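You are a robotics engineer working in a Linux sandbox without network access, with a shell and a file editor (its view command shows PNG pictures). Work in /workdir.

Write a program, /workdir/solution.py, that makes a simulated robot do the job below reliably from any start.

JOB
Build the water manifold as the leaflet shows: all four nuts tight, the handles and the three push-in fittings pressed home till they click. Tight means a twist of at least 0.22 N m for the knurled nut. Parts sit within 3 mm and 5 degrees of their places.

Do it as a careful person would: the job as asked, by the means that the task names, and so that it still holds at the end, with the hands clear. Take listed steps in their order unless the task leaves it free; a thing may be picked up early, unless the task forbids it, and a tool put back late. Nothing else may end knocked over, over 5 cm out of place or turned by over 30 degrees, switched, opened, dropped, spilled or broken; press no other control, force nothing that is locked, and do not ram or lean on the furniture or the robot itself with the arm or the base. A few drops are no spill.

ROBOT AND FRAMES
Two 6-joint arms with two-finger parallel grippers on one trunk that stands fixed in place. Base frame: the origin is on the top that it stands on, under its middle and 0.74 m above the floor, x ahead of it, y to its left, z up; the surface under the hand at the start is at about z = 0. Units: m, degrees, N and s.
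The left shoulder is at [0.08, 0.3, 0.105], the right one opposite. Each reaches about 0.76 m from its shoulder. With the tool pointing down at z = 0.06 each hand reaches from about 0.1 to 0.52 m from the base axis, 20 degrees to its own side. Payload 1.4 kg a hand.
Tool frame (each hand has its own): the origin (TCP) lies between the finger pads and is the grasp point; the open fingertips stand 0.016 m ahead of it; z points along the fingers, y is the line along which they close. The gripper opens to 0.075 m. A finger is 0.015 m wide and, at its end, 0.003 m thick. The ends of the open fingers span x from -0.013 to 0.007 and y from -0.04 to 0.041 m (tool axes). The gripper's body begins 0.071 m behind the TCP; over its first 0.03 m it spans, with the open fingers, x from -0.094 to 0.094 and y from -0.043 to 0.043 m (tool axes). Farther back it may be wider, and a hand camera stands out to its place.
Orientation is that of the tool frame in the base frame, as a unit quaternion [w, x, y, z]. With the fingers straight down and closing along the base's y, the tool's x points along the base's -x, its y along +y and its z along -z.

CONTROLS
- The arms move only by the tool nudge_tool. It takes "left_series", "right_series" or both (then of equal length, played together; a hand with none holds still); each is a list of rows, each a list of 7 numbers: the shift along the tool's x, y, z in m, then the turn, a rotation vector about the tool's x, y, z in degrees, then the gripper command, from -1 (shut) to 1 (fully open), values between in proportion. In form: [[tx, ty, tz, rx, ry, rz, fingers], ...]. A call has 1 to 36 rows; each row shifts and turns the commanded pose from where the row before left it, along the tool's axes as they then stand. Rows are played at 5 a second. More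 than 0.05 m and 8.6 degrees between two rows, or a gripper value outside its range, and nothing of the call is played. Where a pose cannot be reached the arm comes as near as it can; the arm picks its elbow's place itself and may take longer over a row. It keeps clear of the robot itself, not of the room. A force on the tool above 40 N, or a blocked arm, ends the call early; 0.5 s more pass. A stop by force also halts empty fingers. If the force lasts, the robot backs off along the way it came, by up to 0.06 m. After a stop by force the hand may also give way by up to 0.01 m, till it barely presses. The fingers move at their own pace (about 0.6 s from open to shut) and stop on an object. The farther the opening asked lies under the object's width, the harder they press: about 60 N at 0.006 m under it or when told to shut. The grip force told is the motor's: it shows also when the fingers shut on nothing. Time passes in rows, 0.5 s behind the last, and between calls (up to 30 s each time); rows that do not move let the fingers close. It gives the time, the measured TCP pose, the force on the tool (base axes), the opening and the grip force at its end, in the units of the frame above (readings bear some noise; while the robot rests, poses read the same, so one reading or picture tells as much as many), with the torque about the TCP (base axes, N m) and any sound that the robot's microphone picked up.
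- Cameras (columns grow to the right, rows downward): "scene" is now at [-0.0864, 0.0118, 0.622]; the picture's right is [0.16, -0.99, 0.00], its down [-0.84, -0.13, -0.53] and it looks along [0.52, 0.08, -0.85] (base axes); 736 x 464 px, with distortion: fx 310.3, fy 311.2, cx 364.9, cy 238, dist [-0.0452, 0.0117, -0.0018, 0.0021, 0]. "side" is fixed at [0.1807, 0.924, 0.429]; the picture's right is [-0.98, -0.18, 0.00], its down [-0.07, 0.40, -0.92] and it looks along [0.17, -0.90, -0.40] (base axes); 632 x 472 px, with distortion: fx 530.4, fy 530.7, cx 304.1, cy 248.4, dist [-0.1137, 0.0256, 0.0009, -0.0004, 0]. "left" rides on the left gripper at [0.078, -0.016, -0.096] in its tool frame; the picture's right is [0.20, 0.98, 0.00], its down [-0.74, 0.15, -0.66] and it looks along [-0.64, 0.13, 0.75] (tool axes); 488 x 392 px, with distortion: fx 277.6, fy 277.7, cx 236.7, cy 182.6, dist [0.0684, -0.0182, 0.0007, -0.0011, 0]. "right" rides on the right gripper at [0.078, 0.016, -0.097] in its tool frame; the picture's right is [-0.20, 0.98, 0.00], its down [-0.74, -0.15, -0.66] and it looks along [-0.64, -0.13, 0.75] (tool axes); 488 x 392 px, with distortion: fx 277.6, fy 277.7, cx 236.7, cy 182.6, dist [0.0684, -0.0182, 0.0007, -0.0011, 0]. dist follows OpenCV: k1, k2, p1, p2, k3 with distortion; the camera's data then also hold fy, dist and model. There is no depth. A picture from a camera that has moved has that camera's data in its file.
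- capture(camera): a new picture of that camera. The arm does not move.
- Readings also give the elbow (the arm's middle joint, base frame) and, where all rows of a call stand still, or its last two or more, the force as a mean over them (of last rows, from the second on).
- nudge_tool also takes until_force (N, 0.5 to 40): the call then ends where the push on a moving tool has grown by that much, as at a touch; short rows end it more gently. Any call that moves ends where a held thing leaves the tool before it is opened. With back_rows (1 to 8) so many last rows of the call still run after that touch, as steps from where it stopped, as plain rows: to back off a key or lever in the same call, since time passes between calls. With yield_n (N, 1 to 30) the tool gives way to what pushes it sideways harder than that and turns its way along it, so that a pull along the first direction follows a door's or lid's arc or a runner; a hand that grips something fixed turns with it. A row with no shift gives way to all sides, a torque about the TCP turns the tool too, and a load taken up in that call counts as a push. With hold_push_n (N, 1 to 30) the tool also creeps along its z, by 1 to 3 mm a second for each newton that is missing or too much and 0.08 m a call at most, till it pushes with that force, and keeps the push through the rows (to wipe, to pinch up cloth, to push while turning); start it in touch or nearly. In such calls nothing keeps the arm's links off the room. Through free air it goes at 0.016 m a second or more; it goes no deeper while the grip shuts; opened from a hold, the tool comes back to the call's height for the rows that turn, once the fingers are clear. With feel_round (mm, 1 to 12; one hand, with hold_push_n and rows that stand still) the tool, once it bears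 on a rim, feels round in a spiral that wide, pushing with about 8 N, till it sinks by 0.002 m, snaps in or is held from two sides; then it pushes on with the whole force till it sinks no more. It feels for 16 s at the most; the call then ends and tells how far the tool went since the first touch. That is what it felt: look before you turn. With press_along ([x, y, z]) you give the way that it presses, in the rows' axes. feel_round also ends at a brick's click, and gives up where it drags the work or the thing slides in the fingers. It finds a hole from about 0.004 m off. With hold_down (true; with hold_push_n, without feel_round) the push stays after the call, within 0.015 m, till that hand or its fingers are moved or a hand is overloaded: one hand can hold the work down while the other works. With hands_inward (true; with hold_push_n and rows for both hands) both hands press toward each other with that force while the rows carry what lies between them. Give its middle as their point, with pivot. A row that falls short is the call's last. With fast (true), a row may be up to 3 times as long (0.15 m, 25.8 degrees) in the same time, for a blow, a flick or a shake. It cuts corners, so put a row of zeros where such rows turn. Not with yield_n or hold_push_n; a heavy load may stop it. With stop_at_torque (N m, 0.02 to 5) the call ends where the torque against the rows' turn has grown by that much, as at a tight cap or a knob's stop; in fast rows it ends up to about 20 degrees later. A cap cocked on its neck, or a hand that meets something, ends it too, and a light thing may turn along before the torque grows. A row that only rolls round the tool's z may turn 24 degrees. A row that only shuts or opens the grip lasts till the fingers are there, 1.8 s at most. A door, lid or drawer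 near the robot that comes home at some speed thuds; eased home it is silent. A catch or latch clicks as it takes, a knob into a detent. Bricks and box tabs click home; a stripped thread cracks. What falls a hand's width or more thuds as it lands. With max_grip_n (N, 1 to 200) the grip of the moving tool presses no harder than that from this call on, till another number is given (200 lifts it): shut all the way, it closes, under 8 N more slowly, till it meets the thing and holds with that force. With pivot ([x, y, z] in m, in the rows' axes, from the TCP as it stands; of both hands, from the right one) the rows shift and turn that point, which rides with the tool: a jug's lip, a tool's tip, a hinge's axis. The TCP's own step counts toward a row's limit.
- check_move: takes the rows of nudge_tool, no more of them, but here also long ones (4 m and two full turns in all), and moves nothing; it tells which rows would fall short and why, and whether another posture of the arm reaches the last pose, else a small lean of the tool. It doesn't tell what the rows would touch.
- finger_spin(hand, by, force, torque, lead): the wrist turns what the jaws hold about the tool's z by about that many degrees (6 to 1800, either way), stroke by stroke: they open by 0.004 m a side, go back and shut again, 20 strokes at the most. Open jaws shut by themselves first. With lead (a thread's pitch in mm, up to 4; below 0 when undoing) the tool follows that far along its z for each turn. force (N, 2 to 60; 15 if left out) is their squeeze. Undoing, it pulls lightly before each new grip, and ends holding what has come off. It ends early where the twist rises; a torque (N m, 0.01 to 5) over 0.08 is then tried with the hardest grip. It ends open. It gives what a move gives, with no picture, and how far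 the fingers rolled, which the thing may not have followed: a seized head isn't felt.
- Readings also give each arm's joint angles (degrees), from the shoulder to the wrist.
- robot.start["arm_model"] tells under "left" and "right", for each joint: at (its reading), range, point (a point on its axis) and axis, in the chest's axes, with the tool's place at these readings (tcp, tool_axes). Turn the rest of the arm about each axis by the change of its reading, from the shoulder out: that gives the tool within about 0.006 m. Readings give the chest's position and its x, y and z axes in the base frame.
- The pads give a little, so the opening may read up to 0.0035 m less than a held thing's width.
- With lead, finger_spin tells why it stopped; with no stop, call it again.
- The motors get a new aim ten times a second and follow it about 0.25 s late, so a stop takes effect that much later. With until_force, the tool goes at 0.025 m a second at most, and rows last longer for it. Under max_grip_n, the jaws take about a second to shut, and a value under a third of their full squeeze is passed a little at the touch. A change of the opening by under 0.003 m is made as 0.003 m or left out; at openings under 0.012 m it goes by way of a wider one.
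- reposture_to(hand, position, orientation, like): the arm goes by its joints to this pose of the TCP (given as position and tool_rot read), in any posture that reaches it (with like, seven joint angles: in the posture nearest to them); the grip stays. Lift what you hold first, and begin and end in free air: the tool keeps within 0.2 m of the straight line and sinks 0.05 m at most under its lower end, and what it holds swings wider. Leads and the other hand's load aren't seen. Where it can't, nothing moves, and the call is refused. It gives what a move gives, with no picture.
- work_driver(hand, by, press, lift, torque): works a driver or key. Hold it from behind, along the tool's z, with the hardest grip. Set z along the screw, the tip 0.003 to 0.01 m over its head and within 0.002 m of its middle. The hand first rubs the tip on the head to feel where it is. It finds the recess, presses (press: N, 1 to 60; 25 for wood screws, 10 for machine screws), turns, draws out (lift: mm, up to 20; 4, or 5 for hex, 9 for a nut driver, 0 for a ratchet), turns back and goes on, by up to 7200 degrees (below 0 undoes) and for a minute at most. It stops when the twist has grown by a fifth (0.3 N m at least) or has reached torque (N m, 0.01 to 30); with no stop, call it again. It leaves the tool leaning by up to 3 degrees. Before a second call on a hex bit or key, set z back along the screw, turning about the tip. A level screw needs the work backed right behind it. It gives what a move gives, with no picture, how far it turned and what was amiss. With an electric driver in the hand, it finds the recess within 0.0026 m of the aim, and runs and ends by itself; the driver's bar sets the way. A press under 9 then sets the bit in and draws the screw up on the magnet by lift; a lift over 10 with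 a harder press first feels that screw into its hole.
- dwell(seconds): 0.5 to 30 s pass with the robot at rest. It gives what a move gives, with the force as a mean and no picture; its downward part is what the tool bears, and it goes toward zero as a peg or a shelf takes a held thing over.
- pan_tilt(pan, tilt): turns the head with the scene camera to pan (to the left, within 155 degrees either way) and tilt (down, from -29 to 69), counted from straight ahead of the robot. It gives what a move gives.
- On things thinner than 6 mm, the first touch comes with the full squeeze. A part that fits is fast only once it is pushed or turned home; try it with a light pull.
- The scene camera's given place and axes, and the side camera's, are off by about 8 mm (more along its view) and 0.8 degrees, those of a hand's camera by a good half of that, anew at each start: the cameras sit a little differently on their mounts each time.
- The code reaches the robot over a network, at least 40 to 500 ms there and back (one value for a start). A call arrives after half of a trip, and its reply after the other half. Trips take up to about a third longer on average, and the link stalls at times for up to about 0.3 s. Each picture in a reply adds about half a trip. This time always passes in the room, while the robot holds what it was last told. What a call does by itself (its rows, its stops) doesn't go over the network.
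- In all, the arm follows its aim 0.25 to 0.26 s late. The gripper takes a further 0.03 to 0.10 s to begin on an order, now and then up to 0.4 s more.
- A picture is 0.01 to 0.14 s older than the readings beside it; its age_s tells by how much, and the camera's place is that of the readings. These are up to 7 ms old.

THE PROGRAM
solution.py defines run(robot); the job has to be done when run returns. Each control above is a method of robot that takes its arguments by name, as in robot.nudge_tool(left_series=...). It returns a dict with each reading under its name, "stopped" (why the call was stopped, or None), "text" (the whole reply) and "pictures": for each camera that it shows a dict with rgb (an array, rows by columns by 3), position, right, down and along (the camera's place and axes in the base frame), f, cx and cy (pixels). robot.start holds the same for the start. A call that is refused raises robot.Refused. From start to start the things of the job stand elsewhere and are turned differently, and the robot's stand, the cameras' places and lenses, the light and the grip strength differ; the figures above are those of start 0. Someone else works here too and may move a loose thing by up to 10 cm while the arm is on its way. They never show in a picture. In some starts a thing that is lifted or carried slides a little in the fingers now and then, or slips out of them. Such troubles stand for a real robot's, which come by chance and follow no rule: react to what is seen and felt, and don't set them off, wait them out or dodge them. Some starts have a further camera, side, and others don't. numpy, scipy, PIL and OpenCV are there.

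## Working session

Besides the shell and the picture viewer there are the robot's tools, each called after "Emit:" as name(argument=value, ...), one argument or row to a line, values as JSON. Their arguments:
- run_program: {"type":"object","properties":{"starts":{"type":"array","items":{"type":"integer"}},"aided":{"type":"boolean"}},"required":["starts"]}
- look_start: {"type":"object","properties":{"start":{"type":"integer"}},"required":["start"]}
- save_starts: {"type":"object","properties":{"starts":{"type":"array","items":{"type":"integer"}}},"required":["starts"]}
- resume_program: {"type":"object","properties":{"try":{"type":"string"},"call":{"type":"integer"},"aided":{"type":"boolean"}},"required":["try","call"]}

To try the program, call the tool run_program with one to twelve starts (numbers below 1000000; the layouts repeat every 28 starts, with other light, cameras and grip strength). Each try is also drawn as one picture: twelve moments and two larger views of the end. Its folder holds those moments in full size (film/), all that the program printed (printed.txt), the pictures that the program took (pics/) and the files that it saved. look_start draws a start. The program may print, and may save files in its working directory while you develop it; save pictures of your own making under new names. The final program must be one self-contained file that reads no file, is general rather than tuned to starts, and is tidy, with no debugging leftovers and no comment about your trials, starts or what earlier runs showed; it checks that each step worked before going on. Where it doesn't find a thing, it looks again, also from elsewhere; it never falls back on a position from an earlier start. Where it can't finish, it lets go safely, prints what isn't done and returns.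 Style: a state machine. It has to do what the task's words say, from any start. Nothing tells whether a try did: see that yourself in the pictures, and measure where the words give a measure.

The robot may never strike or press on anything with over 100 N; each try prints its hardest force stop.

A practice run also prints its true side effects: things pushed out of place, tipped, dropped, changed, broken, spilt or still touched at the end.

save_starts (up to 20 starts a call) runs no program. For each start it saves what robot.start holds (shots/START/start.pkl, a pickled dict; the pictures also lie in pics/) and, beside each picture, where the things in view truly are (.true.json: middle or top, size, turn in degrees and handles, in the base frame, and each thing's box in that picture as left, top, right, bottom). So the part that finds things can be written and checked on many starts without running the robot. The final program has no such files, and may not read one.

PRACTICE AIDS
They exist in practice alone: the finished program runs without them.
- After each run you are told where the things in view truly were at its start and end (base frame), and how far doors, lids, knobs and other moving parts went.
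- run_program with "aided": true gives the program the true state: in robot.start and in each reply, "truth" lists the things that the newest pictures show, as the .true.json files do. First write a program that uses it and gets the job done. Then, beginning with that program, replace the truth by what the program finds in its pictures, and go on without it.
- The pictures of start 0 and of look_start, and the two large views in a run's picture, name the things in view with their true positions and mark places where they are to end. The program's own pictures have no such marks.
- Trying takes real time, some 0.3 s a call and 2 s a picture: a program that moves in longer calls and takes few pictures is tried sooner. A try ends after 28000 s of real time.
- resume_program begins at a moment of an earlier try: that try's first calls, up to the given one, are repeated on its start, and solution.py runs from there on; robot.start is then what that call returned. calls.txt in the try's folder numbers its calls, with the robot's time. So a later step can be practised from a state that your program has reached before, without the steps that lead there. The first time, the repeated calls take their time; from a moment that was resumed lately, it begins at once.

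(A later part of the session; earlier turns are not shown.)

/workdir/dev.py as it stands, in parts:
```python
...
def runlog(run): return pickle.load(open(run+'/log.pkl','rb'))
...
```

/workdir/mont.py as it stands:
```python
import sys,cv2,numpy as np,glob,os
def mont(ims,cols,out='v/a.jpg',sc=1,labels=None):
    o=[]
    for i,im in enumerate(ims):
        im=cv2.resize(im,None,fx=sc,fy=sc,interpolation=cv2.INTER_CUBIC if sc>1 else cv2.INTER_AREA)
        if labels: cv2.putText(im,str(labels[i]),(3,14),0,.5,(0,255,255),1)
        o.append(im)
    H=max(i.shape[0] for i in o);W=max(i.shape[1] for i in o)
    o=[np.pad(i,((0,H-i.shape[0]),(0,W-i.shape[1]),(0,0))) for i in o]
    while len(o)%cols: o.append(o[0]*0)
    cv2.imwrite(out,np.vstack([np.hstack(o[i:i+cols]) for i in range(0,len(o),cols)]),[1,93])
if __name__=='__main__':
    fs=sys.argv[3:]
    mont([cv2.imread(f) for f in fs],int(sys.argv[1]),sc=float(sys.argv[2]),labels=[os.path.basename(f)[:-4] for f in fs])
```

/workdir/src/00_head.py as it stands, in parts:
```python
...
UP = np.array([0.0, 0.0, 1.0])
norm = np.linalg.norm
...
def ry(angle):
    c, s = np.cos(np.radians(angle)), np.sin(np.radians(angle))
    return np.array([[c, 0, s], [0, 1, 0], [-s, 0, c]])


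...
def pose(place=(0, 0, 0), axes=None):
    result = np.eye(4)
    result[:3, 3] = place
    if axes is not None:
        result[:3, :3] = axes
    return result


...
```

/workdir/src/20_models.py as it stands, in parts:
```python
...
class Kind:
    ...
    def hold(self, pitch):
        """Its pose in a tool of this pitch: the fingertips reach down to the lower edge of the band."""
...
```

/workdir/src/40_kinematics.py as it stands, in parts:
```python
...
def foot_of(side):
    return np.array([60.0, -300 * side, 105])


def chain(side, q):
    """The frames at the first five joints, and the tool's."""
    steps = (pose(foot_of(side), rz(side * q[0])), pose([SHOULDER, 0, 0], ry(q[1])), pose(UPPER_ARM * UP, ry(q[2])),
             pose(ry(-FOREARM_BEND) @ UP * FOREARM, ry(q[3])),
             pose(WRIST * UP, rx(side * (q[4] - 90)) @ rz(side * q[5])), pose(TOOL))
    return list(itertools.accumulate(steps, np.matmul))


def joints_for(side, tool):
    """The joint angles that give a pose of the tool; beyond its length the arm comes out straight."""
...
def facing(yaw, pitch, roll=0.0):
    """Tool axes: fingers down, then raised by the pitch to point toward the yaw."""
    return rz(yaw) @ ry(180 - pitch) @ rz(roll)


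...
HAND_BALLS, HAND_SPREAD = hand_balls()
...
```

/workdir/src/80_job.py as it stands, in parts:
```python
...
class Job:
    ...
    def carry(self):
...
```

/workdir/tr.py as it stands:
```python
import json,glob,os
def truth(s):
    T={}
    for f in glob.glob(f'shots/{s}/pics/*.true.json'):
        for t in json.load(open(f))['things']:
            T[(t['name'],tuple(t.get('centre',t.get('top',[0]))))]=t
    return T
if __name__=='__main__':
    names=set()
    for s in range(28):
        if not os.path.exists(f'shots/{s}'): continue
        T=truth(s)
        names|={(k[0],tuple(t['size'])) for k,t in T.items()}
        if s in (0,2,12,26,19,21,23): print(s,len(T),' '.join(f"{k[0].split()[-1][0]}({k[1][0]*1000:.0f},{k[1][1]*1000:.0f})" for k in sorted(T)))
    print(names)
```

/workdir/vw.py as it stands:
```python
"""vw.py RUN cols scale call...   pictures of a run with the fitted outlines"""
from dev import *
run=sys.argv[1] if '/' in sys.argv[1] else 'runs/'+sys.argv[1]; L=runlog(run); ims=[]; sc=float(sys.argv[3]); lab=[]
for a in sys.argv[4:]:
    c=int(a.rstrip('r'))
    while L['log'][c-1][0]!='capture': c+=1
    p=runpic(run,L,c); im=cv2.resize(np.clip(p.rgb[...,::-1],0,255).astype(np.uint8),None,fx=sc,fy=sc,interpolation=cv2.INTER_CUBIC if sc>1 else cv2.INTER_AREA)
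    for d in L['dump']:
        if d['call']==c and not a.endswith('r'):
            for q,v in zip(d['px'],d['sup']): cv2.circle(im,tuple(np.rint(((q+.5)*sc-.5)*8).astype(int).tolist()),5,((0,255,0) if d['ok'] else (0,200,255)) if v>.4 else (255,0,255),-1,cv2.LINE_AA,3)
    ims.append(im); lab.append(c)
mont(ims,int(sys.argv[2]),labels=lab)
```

```bash
cd /workdir && cat > t.py <<'EOF'
from body import *
from scipy.optimize import least_squares
HB=HAND_BALLS
grp=np.where(HB[:,2]>-20,0,np.where(HB[:,2]>-70,1,np.where(HB[:,0]>80,4,np.where(HB[:,2]==-88,2,3))))
def seg(p,a,b):
    t=np.clip((p-a)@(b-a)/((b-a)@(b-a)+1e-9),0,1); return norm(p-a-t[:,None]*(b-a),axis=1)
def box(p,lo,hi):
    d=np.maximum(np.array(lo)-p,p-np.array(hi)); return norm(np.maximum(d,0),axis=1)+np.minimum(d.max(1),0)
names='tip root body wrist cam camx camy camz  baseR baseZ plx ply plz shR shL upR mastR mastX mastA mbR mbZ'.split()
x0=np.array([0,0,0,0,0,86,16,-106, 55,60,42,105,35,45,25,42,18,6,-18,45,60.])
sd=np.array([5,5,5,5,5,8,8,8,15,30,15,15,20,15,15,15,8,8,3,10,30.])
def dist(x,s,T):
    P=dict(zip(names,x)); side=s['side']; fr=s.setdefault(id(T),None) or chain(side,joints_for(side,T)); s[id(T)]=fr
    hb=HB+s['opening']*HAND_SPREAD; hb[:,3]+=x[grp]; hb[grp==4,:3]=[P['camx'],side*P['camy'],P['camz']]
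    p=carry(T,hb[:,:3]); f=foot_of(side)*[1,1,0]; sh=fr[1][:3,3]; ax=fr[1][:3,1]
    d=np.array([seg(p,f,f+UP*P['baseZ'])-P['baseR'],box(p-f,[-P['plx'],-P['ply'],-50],[P['plx'],P['ply'],P['plz']]),seg(p,sh-ax*P['shL'],sh+ax*P['shL'])-P['shR'],seg(p,sh,fr[2][:3,3])-P['upR'],
      seg(p,np.array([P['mastX'],0,80]),np.array([P['mastX'],0,80])+480*ry(P['mastA'])[:,2])-P['mastR'],seg(p,-50*UP,UP*(P['mbZ']-P['mbR']))-P['mbR']])-hb[:,3]
    i,j=np.unravel_index(d.argmin(),d.shape); return d[i,j],i,grp[j],p[j]-f*(i<4),hb[j]
H=[s for s in S if s['hit'] is not None and 'other' not in s['why'] and s['hit'][1,3]*s['side']<100]
N=[s for s in S if s['hit'] is None]
def res(x): return np.r_[[dist(x,s,s['hit'])[0]/2 for s in H],[min(0,dist(x,s,s['ok'][-1])[0])/2 for s in N],(x-x0)/sd]
r=least_squares(res,x0,loss='soft_l1',diff_step=None,x_scale=sd,max_nfev=40); print(dict(zip(names,r.x.round(1).tolist())))
R=[dist(r.x,s,s['hit']) for s in H]; d=np.array([a[0] for a in R]); print(np.percentile(d,[0,5,25,50,75,95,100]))
for i in range(6):
  for g in range(5):
    e=[a[0] for a in R if a[1]==i and a[2]==g]
    if e: print(i,g,len(e),np.percentile(e,[0,50,100]).round(1))
for k in np.argsort(-abs(d))[:12]: print(d[k].round(1),R[k][1:3],R[k][3].round(),R[k][4].round(),H[k]['opening'],joints_for(H[k]['side'],H[k]['hit']).round())
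for s in S:
  if s['hit'] is not None and s['hit'][1,3]*s['side']>100: print(s['why'],s['hit'][:3,3])
EOF
python3 t.py
```

```text
{'tip': -4.8, 'root': -3.6, 'body': -5.3, 'wrist': -28.3, 'cam': -9.9, 'camx': 87.1, 'camy': 19.8, 'camz': -111.5, 'baseR': 56.0, 'baseZ': 61.4, 'plx': 45.0, 'ply': 116.9, 'plz': 46.0, 'shR': 32.2, 'shL': 31.2, 'upR': 52.6, 'mastR': 30.6, 'mastX': 5.4, 'mastA': -21.8, 'mbR': 64.3, 'mbZ': 78.9}
[-9.114 -5.024 -1.932  0.07   1.993  6.104 25.815]
0 4 1 [0. 0. 0.]
1 0 48 [-9.1  0.  11.1]
1 1 15 [-7.9  0.8  7.1]
1 4 2 [10.4 10.9 11.4]
2 4 14 [-6.4  0.4  7. ]
3 0 10 [-0.8  1.1  3.1]
3 1 91 [-6.8 -0.1  5.8]
3 2 26 [-5.8 -0.8  4.7]
3 4 71 [-3.4  0.1  4.1]
4 0 12 [-7.4 -0.4  4.9]
4 1 33 [-6.5  0.2 14.7]
4 2 4 [ 2.3 22.1 25.8]
4 3 2 [-1.3 -0.5  0.2]
4 4 18 [-6.7 -1.3  6.3]
5 0 22 [-5.5 -0.2  7.9]
5 1 1 [2.2 2.2 2.2]
5 4 1 [7.1 7.1 7.1]
25.8 (np.int64(4), np.int64(2)) [-91.  68. 292.] [-78.  28. -88.  13.] 30 [118. -12. 100.  82.  77. -52.]
24.6 (np.int64(4), np.int64(2)) [-91.  67. 298.] [-78.  28. -88.  13.] 30 [118. -11.  98.  84.  79. -50.]
19.7 (np.int64(4), np.int64(2)) [-64.  63. 251.] [-78.  28. -88.  13.] 30 [124.  -8. 104.  84.  90.   0.]
14.7 (np.int64(4), np.int64(1)) [-76. -41. 190.] [-82.  50. -62.   8.] 75 [121. -13. 118.  70.  98.  54.]
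11.4 (np.int64(1), np.int64(4)) [59. 67. 60.] [  87.   20. -112.    8.] 75 [ 13. -40. 159.  30. 104.  22.]
11.1 (np.int64(1), np.int64(0)) [  -3. -113.   54.] [  5. -40.  14.  -3.] 75 [-90. -27. 137.  66.  99.  63.]
10.4 (np.int64(1), np.int64(4)) [56. 67. 61.] [  87.  -20. -112.    8.] 30 [-13. -36. 156.  39.  65. -48.]
9.2 (np.int64(1), np.int64(0)) [ -14. -111.   52.] [ 5. 40. 14. -3.] 75 [-95. -26. 137.  66.  83. -63.]
-9.1 (np.int64(1), np.int64(0)) [-33. 104.  30.] [  5. -40.  14.  -3.] 75 [-128.  -29.  144.   64.   64.  -87.]
9.0 (np.int64(1), np.int64(0)) [-26. 106.  52.] [ 5. 40. 14. -3.] 75 [-105.  -26.  137.   66.   95.   56.]
8.0 (np.int64(4), np.int64(1)) [ 32.  30. 111.] [-82.  27. -62.   8.] 30 [ 81.  15. 110.  50.  69. -75.]
7.9 (np.int64(5), np.int64(0)) [ 57. -28.  43.] [-8. 40. 14. -3.] 75 [ 85.  11. 107.  63.  69. -96.]
the arm would meet the other arm [ 161.037 -224.717   46.393]
the arm would meet the other arm [132.454 234.012 122.308]
```

```bash
cd /workdir
cat > t.py <<'EOF'
from dev import *
for s,cs in ((19,(54,55,56,57,58,64,70,120,125)),(12,(32,34,41)),(8,(110,113,120))):
  L=runlog(f'runs/011_start{s}')['log']
  for c in cs:
    n,k,r=L[c-1]
    print(s,c,n,r['t'],[len(v) for v in k.values() if isinstance(v,list)],[(t['centre'],t['yaw'],t['tilt'],t['foot_top_z']) for t in r.get('truth',[]) if 'cartr' in t['name'] and t['centre'][1]>-.03 and t['centre'][0]<.5])
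print(joints_for(1, pose([60, -550, 200], facing(-90, 15))))
EOF
python3 t.py; python3 vw.py 011_start19 3 1.1 117r 121r 123r 125r 127r 129r
```

```text
Traceback (most recent call last):
  File "/workdir/t.py", line 6, in <module>
    print(s,c,n,r['t'],[len(v) for v in k.values() if isinstance(v,list)],[(t['centre'],t['yaw'],t['tilt'],t['foot_top_z']) for t in r.get('truth',[]) if 'cartr' in t['name'] and t['centre'][1]>-.03 and t['centre'][0]<.5])
                ~^^^^^
KeyError: 't'
```

View /workdir/v/a.jpg

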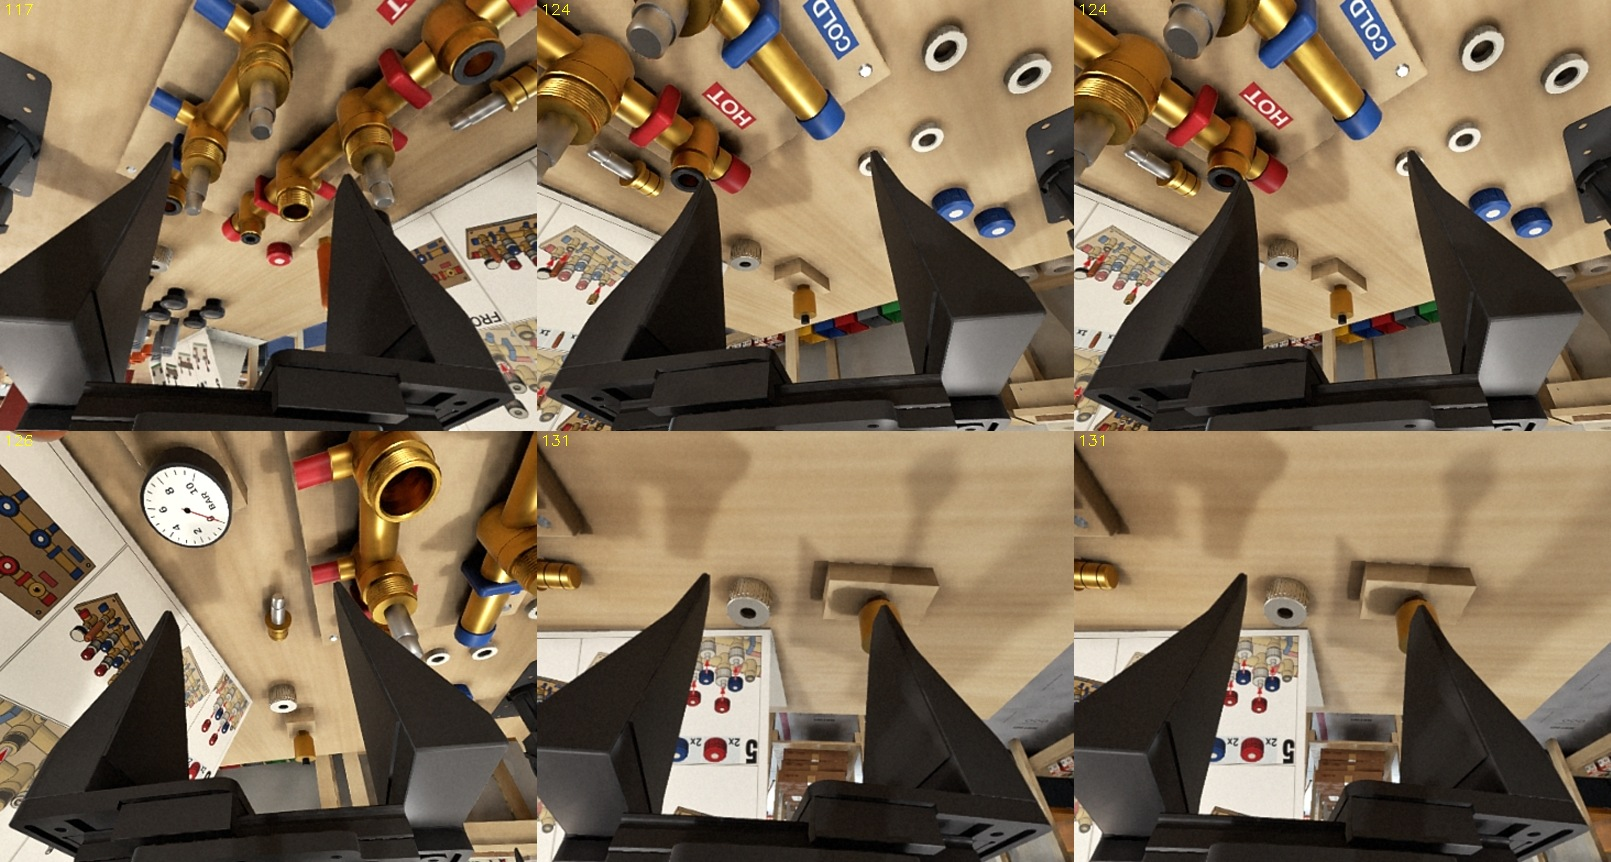

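```bash
cd /workdir && sed -i "s/r\['t'\]/r.get('t')/" t.py && python3 t.py; grep -n -B12 -A3 "board is not where" runs/011_start0/say.txt | cut -c1-220;  grep -n -B16 -A30 "does not go down" runs/011_start23/say.txt | grep -v "see \|truth" | cut -c1-220
```

```text
19 54 capture None [] [([0.425, 0.058, 0.033], -75.0, 0, [0.0, 0.066]), ([0.379, 0.106, 0.033], -94.0, 0, [0.0, 0.066])]
19 55 nudge_tool 201.2 [11] [([0.425, 0.058, 0.033], -75.0, 0, [0.0, 0.066]), ([0.379, 0.106, 0.033], -94.0, 0, [0.0, 0.066])]
19 56 nudge_tool 202.8 [3] [([0.426, 0.058, 0.033], -75.0, 0, [0.0, 0.066]), ([0.379, 0.106, 0.033], -94.0, 0, [0.0, 0.066])]
19 57 nudge_tool 205.6 [10] [([0.418, 0.063, 0.073], -75.0, 1, [0.039, 0.106]), ([0.379, 0.106, 0.033], -94.0, 0, [0.0, 0.066])]
19 58 nudge_tool 207.3 [22] [([0.393, -0.001, 0.014], -6.0, 97, [-0.009, 0.038]), ([0.379, 0.106, 0.033], -94.0, 0, [0.0, 0.066])]
19 64 capture None [] [([0.394, 0.002, 0.015], -18.0, 83, [-0.009, 0.038]), ([0.379, 0.106, 0.033], -94.0, 0, [0.0, 0.066])]
19 70 capture None [] [([0.394, 0.002, 0.015], -18.0, 83, [-0.009, 0.038]), ([0.379, 0.106, 0.033], -94.0, 0, [0.0, 0.066])]
19 120 nudge_tool 384.7 [36] [([0.394, 0.002, 0.015], -18.0, 83, [-0.009, 0.038])]
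19 125 nudge_tool 412.8 [33] [([0.394, 0.002, 0.015], -18.0, 83, [-0.009, 0.038])]
12 32 nudge_tool 125.9 [11] [([0.371, 0.031, 0.033], -66.0, 0, [0.0, 0.066]), ([0.261, 0.02, 0.033], -65.0, 0, [0.0, 0.066])]
12 34 nudge_tool 130.0 [10] [([0.371, 0.031, 0.033], -66.0, 0, [0.0, 0.066]), ([0.246, 0.014, 0.033], -61.0, 0, [0.0, 0.066])]
12 41 nudge_tool 161.4 [36] [([0.371, 0.031, 0.033], -66.0, 0, [0.0, 0.066]), ([0.246, 0.014, 0.033], -61.0, 0, [0.0, 0.066])]
8 110 capture None [] [([0.468, 0.028, 0.033], -105.0, 0, [0.0, 0.066])]
8 113 nudge_tool 332.2 [10] [([0.455, 0.032, 0.033], -107.0, 0, [0.0, 0.066])]
8 120 capture None [] [([0.455, 0.032, 0.033], -107.0, 0, [0.0, 0.066])]
[-90.     -6.547  92.715  78.831  90.      0.   ]
1009-[665]   down 66 low [351.8  13.7  70.5] tilt [-0.5  0.4] lag [ 0.2 -0.5  4.5 -0.4 -0.5 -0.1] F [-0.3, -0.7, 0.4] T [0.05, 0.02, 0.01] open 33.00 59.90
1010-[666]   shaken low [351.7  13.7  67.2] tilt [-0.1  0.4] lag [ 0.3 -0.5  1.3 -0.4 -0.2  0.1] F [-1.0, 0.3, -1.1] T [0.02, 0.01, -0.03] open 33.00 59.80
1011-[667]   down 52 low [352.5  13.9  56.3] tilt [-0.1  0.5] lag [ 1.2 -0.2  4.3 -0.5 -0.1  0.3] F [-1.1, -0.3, 0.0] T [0.04, 0.03, 0.03] open 33.00 59.60
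1012-[667] STATE press left vent (hot pipe, left) t 1798.20
1013-[668]   pressed 14 low [350.7  16.7  53.2] tilt [ 0.6 -0.4] lag [ 35.1 -36.3  53.  -10.7 -10.2  -0.4] F [1.8, -2.9, 13.0] T [0.07, 0.03, 0.08] open 33.00 60.10
1014-[669]   >> nudge_tool heard: snap
1015-[669]   pressed 22 low [348.6  18.3  49.4] tilt [ 0.9 -1.1] lag [ 57.  -59.7  73.1 -16.7 -16.2  -0.7] F [-0.8, -0.3, 18.7] T [0.01, -0.14, 0.03] open 33.00 59.90
1016-[670]   eased low [352.9  14.4  55.4] tilt [-0.   0.2] lag [ 0.4  0.2 -0.9  0.2  0.   0.2] F [2.2, -5.0, 2.0] T [0.51, 0.0, 0.1] open 33.00 60.20
1017-[670] STATE release left vent (hot pipe, left) t 1812.00
1018-[673] STATE inspect left vent (hot pipe, left) t 1817.90
1019-[674]   see board NO 0.60 n66 vis0.07 m1 [-0.2 -0.4 -0.8  0.2 -0.1  0. ]
1020-[674]   see board NO 0.57 n65 vis0.07 m0 [ 0.1 -0.3 -0.8  0.2 -0.2  0.1]
1021:[674] TROUBLE the board is not where it was
1022-[674] STATE recover left vent (hot pipe, left) t 1817.90
1023-[679] STATE survey left vent (hot pipe, left) t 1824.50
1024-[683]   see board ok 0.65 n258 vis0.53 m0 [-0.2 -0.1 -1.5 -0.1  0.   0. ]
869-[576]   wide 0.83 [-0.2 -0.1  0.3 -0.1 -0.2  0. ]
872-[576]   align [-0.5  0.2] hold [-2.1 -0.5 -1.3 -0.3 -1.4  0.1]
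877-[576] STATE insert right red handle (hot pipe, right) t 1536.70
878-[577]   down 115 low [ 348.2 -246.9  120.3] tilt [-0.2 -0.1] lag [-0.2  0.1  5.8  0.1 -0.2 -0.1] F [1.6, -0.6, 3.4] T [-0.01, 0.05, -0.03] open 36.50 59.80
879-[578]   shaken low [ 348.3 -247.1  120. ] tilt [-0.7 -0.1] lag [-0.4 -0.2  5.6  0.1 -0.7 -0.1] F [-1.0, 0.4, 2.4] T [-0.02, 0.03, -0.02] open 36.50 60.20
880-[579]   shaken low [ 348.3 -246.2  119.9] tilt [-0.7 -0.2] lag [-0.4  0.7  5.4  0.2 -0.7  0.1] F [-2.7, -0.3, 0.9] T [0.05, -0.03, 0.04] open 36.50 60.10
881:[579] TROUBLE the part does not go down
882-[579] STATE recover right red handle (hot pipe, right) t 1544.50
883-[581] STATE survey right red handle (hot pipe, right) t 1547.80
885-[585]   locate [535.7 -98.4  -2.6] 0.97
886-[585]   locate [535.7 -98.5  -2.6] 0.97
892-[585] STATE calibrate right red handle (hot pipe, right) t 1557.70
893-[585] STATE choose right red handle (hot pipe, right) t 1557.70
894-[585] STATE carry right red handle (hot pipe, right) t 1557.70
895-[587] STATE align right red handle (hot pipe, right) t 1569.30
896-[589]   wide 0.85 [ 0.2 -0.1 -0.2 -0.2 -0.1  0. ]
899-[589]   align [0.2 0.5] hold [-2.  -0.5 -1.4 -0.3 -1.6  0.1]
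904-[591]   wide 0.84 [-0.3  0.   0.3  0.4  0.1 -0. ]
907-[591]   align [-0.3 -0. ] hold [-2.1 -0.5 -1.2 -0.2 -1.5  0.1]
```

```bash
cd /workdir && grep -h "fitted" runs/011_start*/say.txt | sed 's/^\[[0-9]*\] *//' | sed 's/red handle/handle/;s/blue handle/handle/' | tr -d '[]' | python3 -c "
import sys,numpy as np,collections
D=collections.defaultdict(list)
for l in sys.stdin:
    w=l.split(); D[w[1]].append([float(x) for x in w[2:]])
np.set_printoptions(precision=2,suppress=True,linewidth=200)
for k,v in D.items():
    v=np.array(v); print(k,len(v)); print(np.percentile(v,[0,50,100],axis=0))
"; grep -h "see " runs/011_start*/say.txt | sed 's/^\[[0-9]*\] *//' | sed 's/red handle/handle/;s/blue handle/handle/' | python3 -c "
import sys,numpy as np,collections
D=collections.defaultdict(list)
for l in sys.stdin:
    w=l.split(); D[w[1],w[2]].append(float(w[3]))
for k,v in sorted(D.items()): print(k,len(v),np.percentile(v,[0,2,10,50,100]).round(2))
"; cat dry.py ed.py
```

```text
cartridge 46
[[ 0.57 -0.4  -0.5  -1.   -0.4  -0.7   0.   55.57]
 [ 0.66 -0.1  -0.    0.    0.   -0.3   0.   56.64]
 [ 0.7   0.4   0.6   0.5   0.5   0.1   0.   57.08]]
ring 37
[[ 0.61 -0.7  -0.6  -1.3  -0.6  -1.6   0.   82.79]
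 [ 0.8  -0.3   0.1  -0.4   0.2  -0.6   0.   83.66]
 [ 0.9   0.1   0.8   0.9   1.1   0.1   0.   84.96]]
nut 124
[[ 0.67 -1.3  -1.1  -3.9  -1.   -1.9   0.   72.24]
 [ 0.81 -0.8  -0.4  -1.65  0.15 -0.6  -0.   75.45]
 [ 0.89  0.    1.1   1.5   1.8   0.    0.   81.78]]
handle 26
[[  0.82  -0.1   -0.8   -1.4   -1.    -1.2    0.   108.68]
 [  0.92   0.3   -0.05  -0.8   -0.3   -0.45   0.   109.31]
 [  0.96   0.9    0.5   -0.3    0.7    0.7    0.   109.77]]
vent 6
[[ 0.84  0.   -0.4  -0.2  -0.1   0.    0.   54.78]
 [ 0.89  0.2  -0.3  -0.1   0.35  0.35  0.   54.9 ]
 [ 0.92  0.3   0.2   0.5   0.5   0.5   0.   55.49]]
gauge 6
[[ 0.68  0.   -0.4  -2.2  -0.9   0.1   0.   51.76]
 [ 0.71  0.05  0.4  -2.1  -0.75  0.2  -0.   51.9 ]
 [ 0.92  0.4   0.5  -2.    0.5   0.4   0.   51.96]]
arrester 6
[[ 0.85  0.   -0.2   0.9  -0.1  -0.2   0.   56.85]
 [ 0.88  0.2   0.    1.35  0.1  -0.1   0.   57.34]
 [ 0.94  0.3   0.    1.8   0.2   0.2   0.   57.78]]
('arrester', 'ok') 115 [0.81 0.81 0.86 0.93 0.97]
('board', 'NO') 6 [0.19 0.19 0.2  0.55 0.6 ]
('board', 'ok') 980 [0.52 0.57 0.66 0.73 0.85]
('cartridge', 'NO') 9 [0.14 0.14 0.15 0.18 0.4 ]
('cartridge', 'ok') 228 [0.55 0.68 0.72 0.77 0.86]
('fingers', 'ok') 72 [0.42 0.55 0.82 0.86 0.92]
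('gauge', 'ok') 115 [0.51 0.59 0.62 0.67 0.88]
('handle', 'NO') 16 [0.   0.   0.   0.   0.58]
('handle', 'ok') 323 [0.54 0.72 0.78 0.93 1.  ]
('load', 'ok') 492 [0.45 0.52 0.6  0.73 0.93]
('nut', 'NO') 3 [0.07 0.07 0.07 0.08 0.1 ]
('nut', 'ok') 301 [0.59 0.67 0.75 0.86 0.95]
('ring', 'NO') 4 [0.   0.   0.   0.   0.14]
('ring', 'ok') 264 [0.6  0.69 0.81 0.93 0.98]
('vent', 'ok') 112 [0.76 0.8  0.84 0.9  0.98]
"""kinematic dry run of solution.py on saved layouts (vision stubbed): python3 dry.py [starts]"""
import os
os.environ['OMP_NUM_THREADS']=os.environ['OPENBLAS_NUM_THREADS']='1'
import sys,pickle,time,types,numpy as np,solution as S
from tr import truth
from multiprocessing import Pool
class R:
    class Refused(Exception): pass
    def __init__(s,st):
        s.start=pickle.load(open(f'/workdir/shots/{st}/start.pkl','rb')); s.o=dict(s.start,stopped=None,text='heard: snap'); s.T={};s.n=0;s.pics=0
        for h in S.SIDES:
            q=s.o[h+'_tool_rot']; s.T[h]=S.pose(1000*np.array(s.o[h+'_position']),S.Rotation.from_quat([*q[1:],q[0]]).as_matrix())
    def nudge_tool(s,**k):
        s.n+=1; s.o=dict(s.o,stopped=None)
        for h in S.SIDES:
            for r in k.get(h+'_series',[]):
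                assert S.norm(r[:3])<=.05 and S.norm(r[3:6])<=8.6,r
                s.T[h]=s.T[h]@S.screw(np.array(r[:6])*[1e3,1e3,1e3,1,1,1]); s.o['t']+=.2
                q=S.joints_for(S.SIDES[h],s.T[h]); assert (q>S.LOW).all() and (q<S.HIGH).all(),q
                op=(r[6]+1)*37.5
                s.o[h+'_opening']=(op if op>1 else s.job.slot.kind.width-1)/1e3
            x,y,z,w=S.Rotation.from_matrix(s.T[h][:3,:3]).as_quat(); s.o[h+'_tool_rot']=[w,x,y,z]; s.o[h+'_position']=s.T[h][:3,3]/1e3
            s.o[h+'_torque']=[0,0,.6]
        if 'stop_at_torque' in k: s.o['stopped']='torque'
        s.o['t']+=.8; return s.o
    def pan_tilt(s,**k): return s.o
    def dwell(s,**k): return s.o
    def capture(s,camera): s.pics+=1; return dict(s.o,pictures={camera:s.start['pictures'][camera]})
OK=types.SimpleNamespace(accepted=True,share=1.,outline=types.SimpleNamespace(visible=1))
def layout(st):
    f=f'/workdir/shots/{st}/layout.pkl'
    if not os.path.exists(f):
        c=S.Cell(R(st)); pic,cam=c.overlook(0,0); c.locate_board(pic,cam); c.discover(S.Overview(pic,(-150,-650),(820,650),3.),cam,c.FAR_SLACK)
        P=[(p.kind.name,c.place(p)) for p in c.parts if p.kind.rest]; B=c.board()
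        for n,xy in (('vent',(250,260)),('gauge',(155,-65)),('arrester',(175,-170))):
            if n not in dict(P): P.append((n,S.carry(B,[*xy,7])))
        for (n,p) in truth(st):
            n={'valve cartridge':'cartridge','packing ring':'ring','knurled nut':'nut','valve handle':'handle'}.get(n)
            if n:
                p=1e3*np.array(p)*[1,1,0]; P.append((('blue ' if S.carry(S.inverse(B),p)[1]>0 else 'red ')+n if n=='handle' else n,p))
        pickle.dump((c.belief['board'],S.find_leaflet(pic,c.belief['board']),P),open(f,'wb'))
    return pickle.load(open(f,'rb'))
def one(st):
    os.chdir('/workdir'); b,l,P=layout(st); r=R(st); os.makedirs(f'/tmp/dry{st}',exist_ok=True); os.chdir(f'/tmp/dry{st}'); open('say.txt','w'); sys.stdout=open('out.txt','w')
    j=r.job=S.Job(r); c=j.cell; K={k.name:k for k in S.KINDS}; S.tru=lambda *a,**k:0
    c.belief.put('board',[1,1,1],b); c.leaflet=S.placed(S.LEAFLET,S.on_bench(l))
    for n,p in P:
        q=S.Part(K[n]); c.parts.append(q); c.belief.put(q,[1,1,0,0][:getattr(S.Part,'SIZE',3)],np.r_[p,0][:getattr(S.Part,'SIZE',3)])
        if q.kind.rest: c.holders[q.kind]=p
    for k in S.KINDS:
        for s in [s for s in c.slots if s.kind is k][:max(c.missing(k),0)]: s.done=True
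    c.bench=S.Overview(S.Picture(r.start['pictures']['scene']),(-150,-650),(820,650),3.); c.bench.layer=lambda *a:np.ones(c.bench.grid.shape[:2],np.float32)
    for n in('sight_part','sight_board','sight_fingers','sight_load'): setattr(c,n,lambda *a,**k:OK)
    c.sight_fitted=lambda pic,p,**k:np.array([0,0,-4*(p.kind is S.NUT and p.home[2,3]>74),0,0,0.]); c.locate_board=lambda *a:True; c.discover=lambda *a,**k:None; c.hide_hand=lambda a,p:p
    def survey():
        for a in c.arms: c.park(a)
        return j.calibrate
    j.survey=survey
    if hasattr(j,'prove'): j.twist=lambda *a:0.4
    t=time.time()
    try: j.run()
    except Exception: import traceback; print(traceback.format_exc()[-700:])
    sys.stdout.close(); sys.stdout=sys.__stdout__; L=open('say.txt').read().split('\n')
    E=[l.split() for l in L if ' errand ' in l]
    return f"{st}: t{r.o['t']:.0f} n{r.n} p{r.pics} cpu{time.time()-t:.0f} lack{[l.split()[3] for l in L if 'lack' in l]} "+' '.join(e[3][0]+e[4]+('' if e[-1]=='None' else 'F')+('(%.0f)'%float(e[2]) if float(e[2])>6 else '') for e in E)+' '+' '.join({''.join(l.split()[2:]) for l in L if 'strokes' in l})+'\n'+'\n'.join(x[:110] for x in dict.fromkeys(open('out.txt').read()[-800:].split('\n')))
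if __name__=='__main__':
    with Pool(2,maxtasksperchild=1) as p:
        for x in p.imap(one,list(map(int,sys.argv[1:])) or [s for s in range(28) if s!=22]): print(x.strip())
def sub(f,a,b,n=1):
    import glob
    f=glob.glob('/workdir/src/%s*.py'%f)[0] if f[:2].isdigit() else f
    s=open(f).read(); assert s.count(a)>=1,(f,a); assert n==0 or s.count(a)==1,('many',f,a); open(f,'w').write(s.replace(a,b))
```

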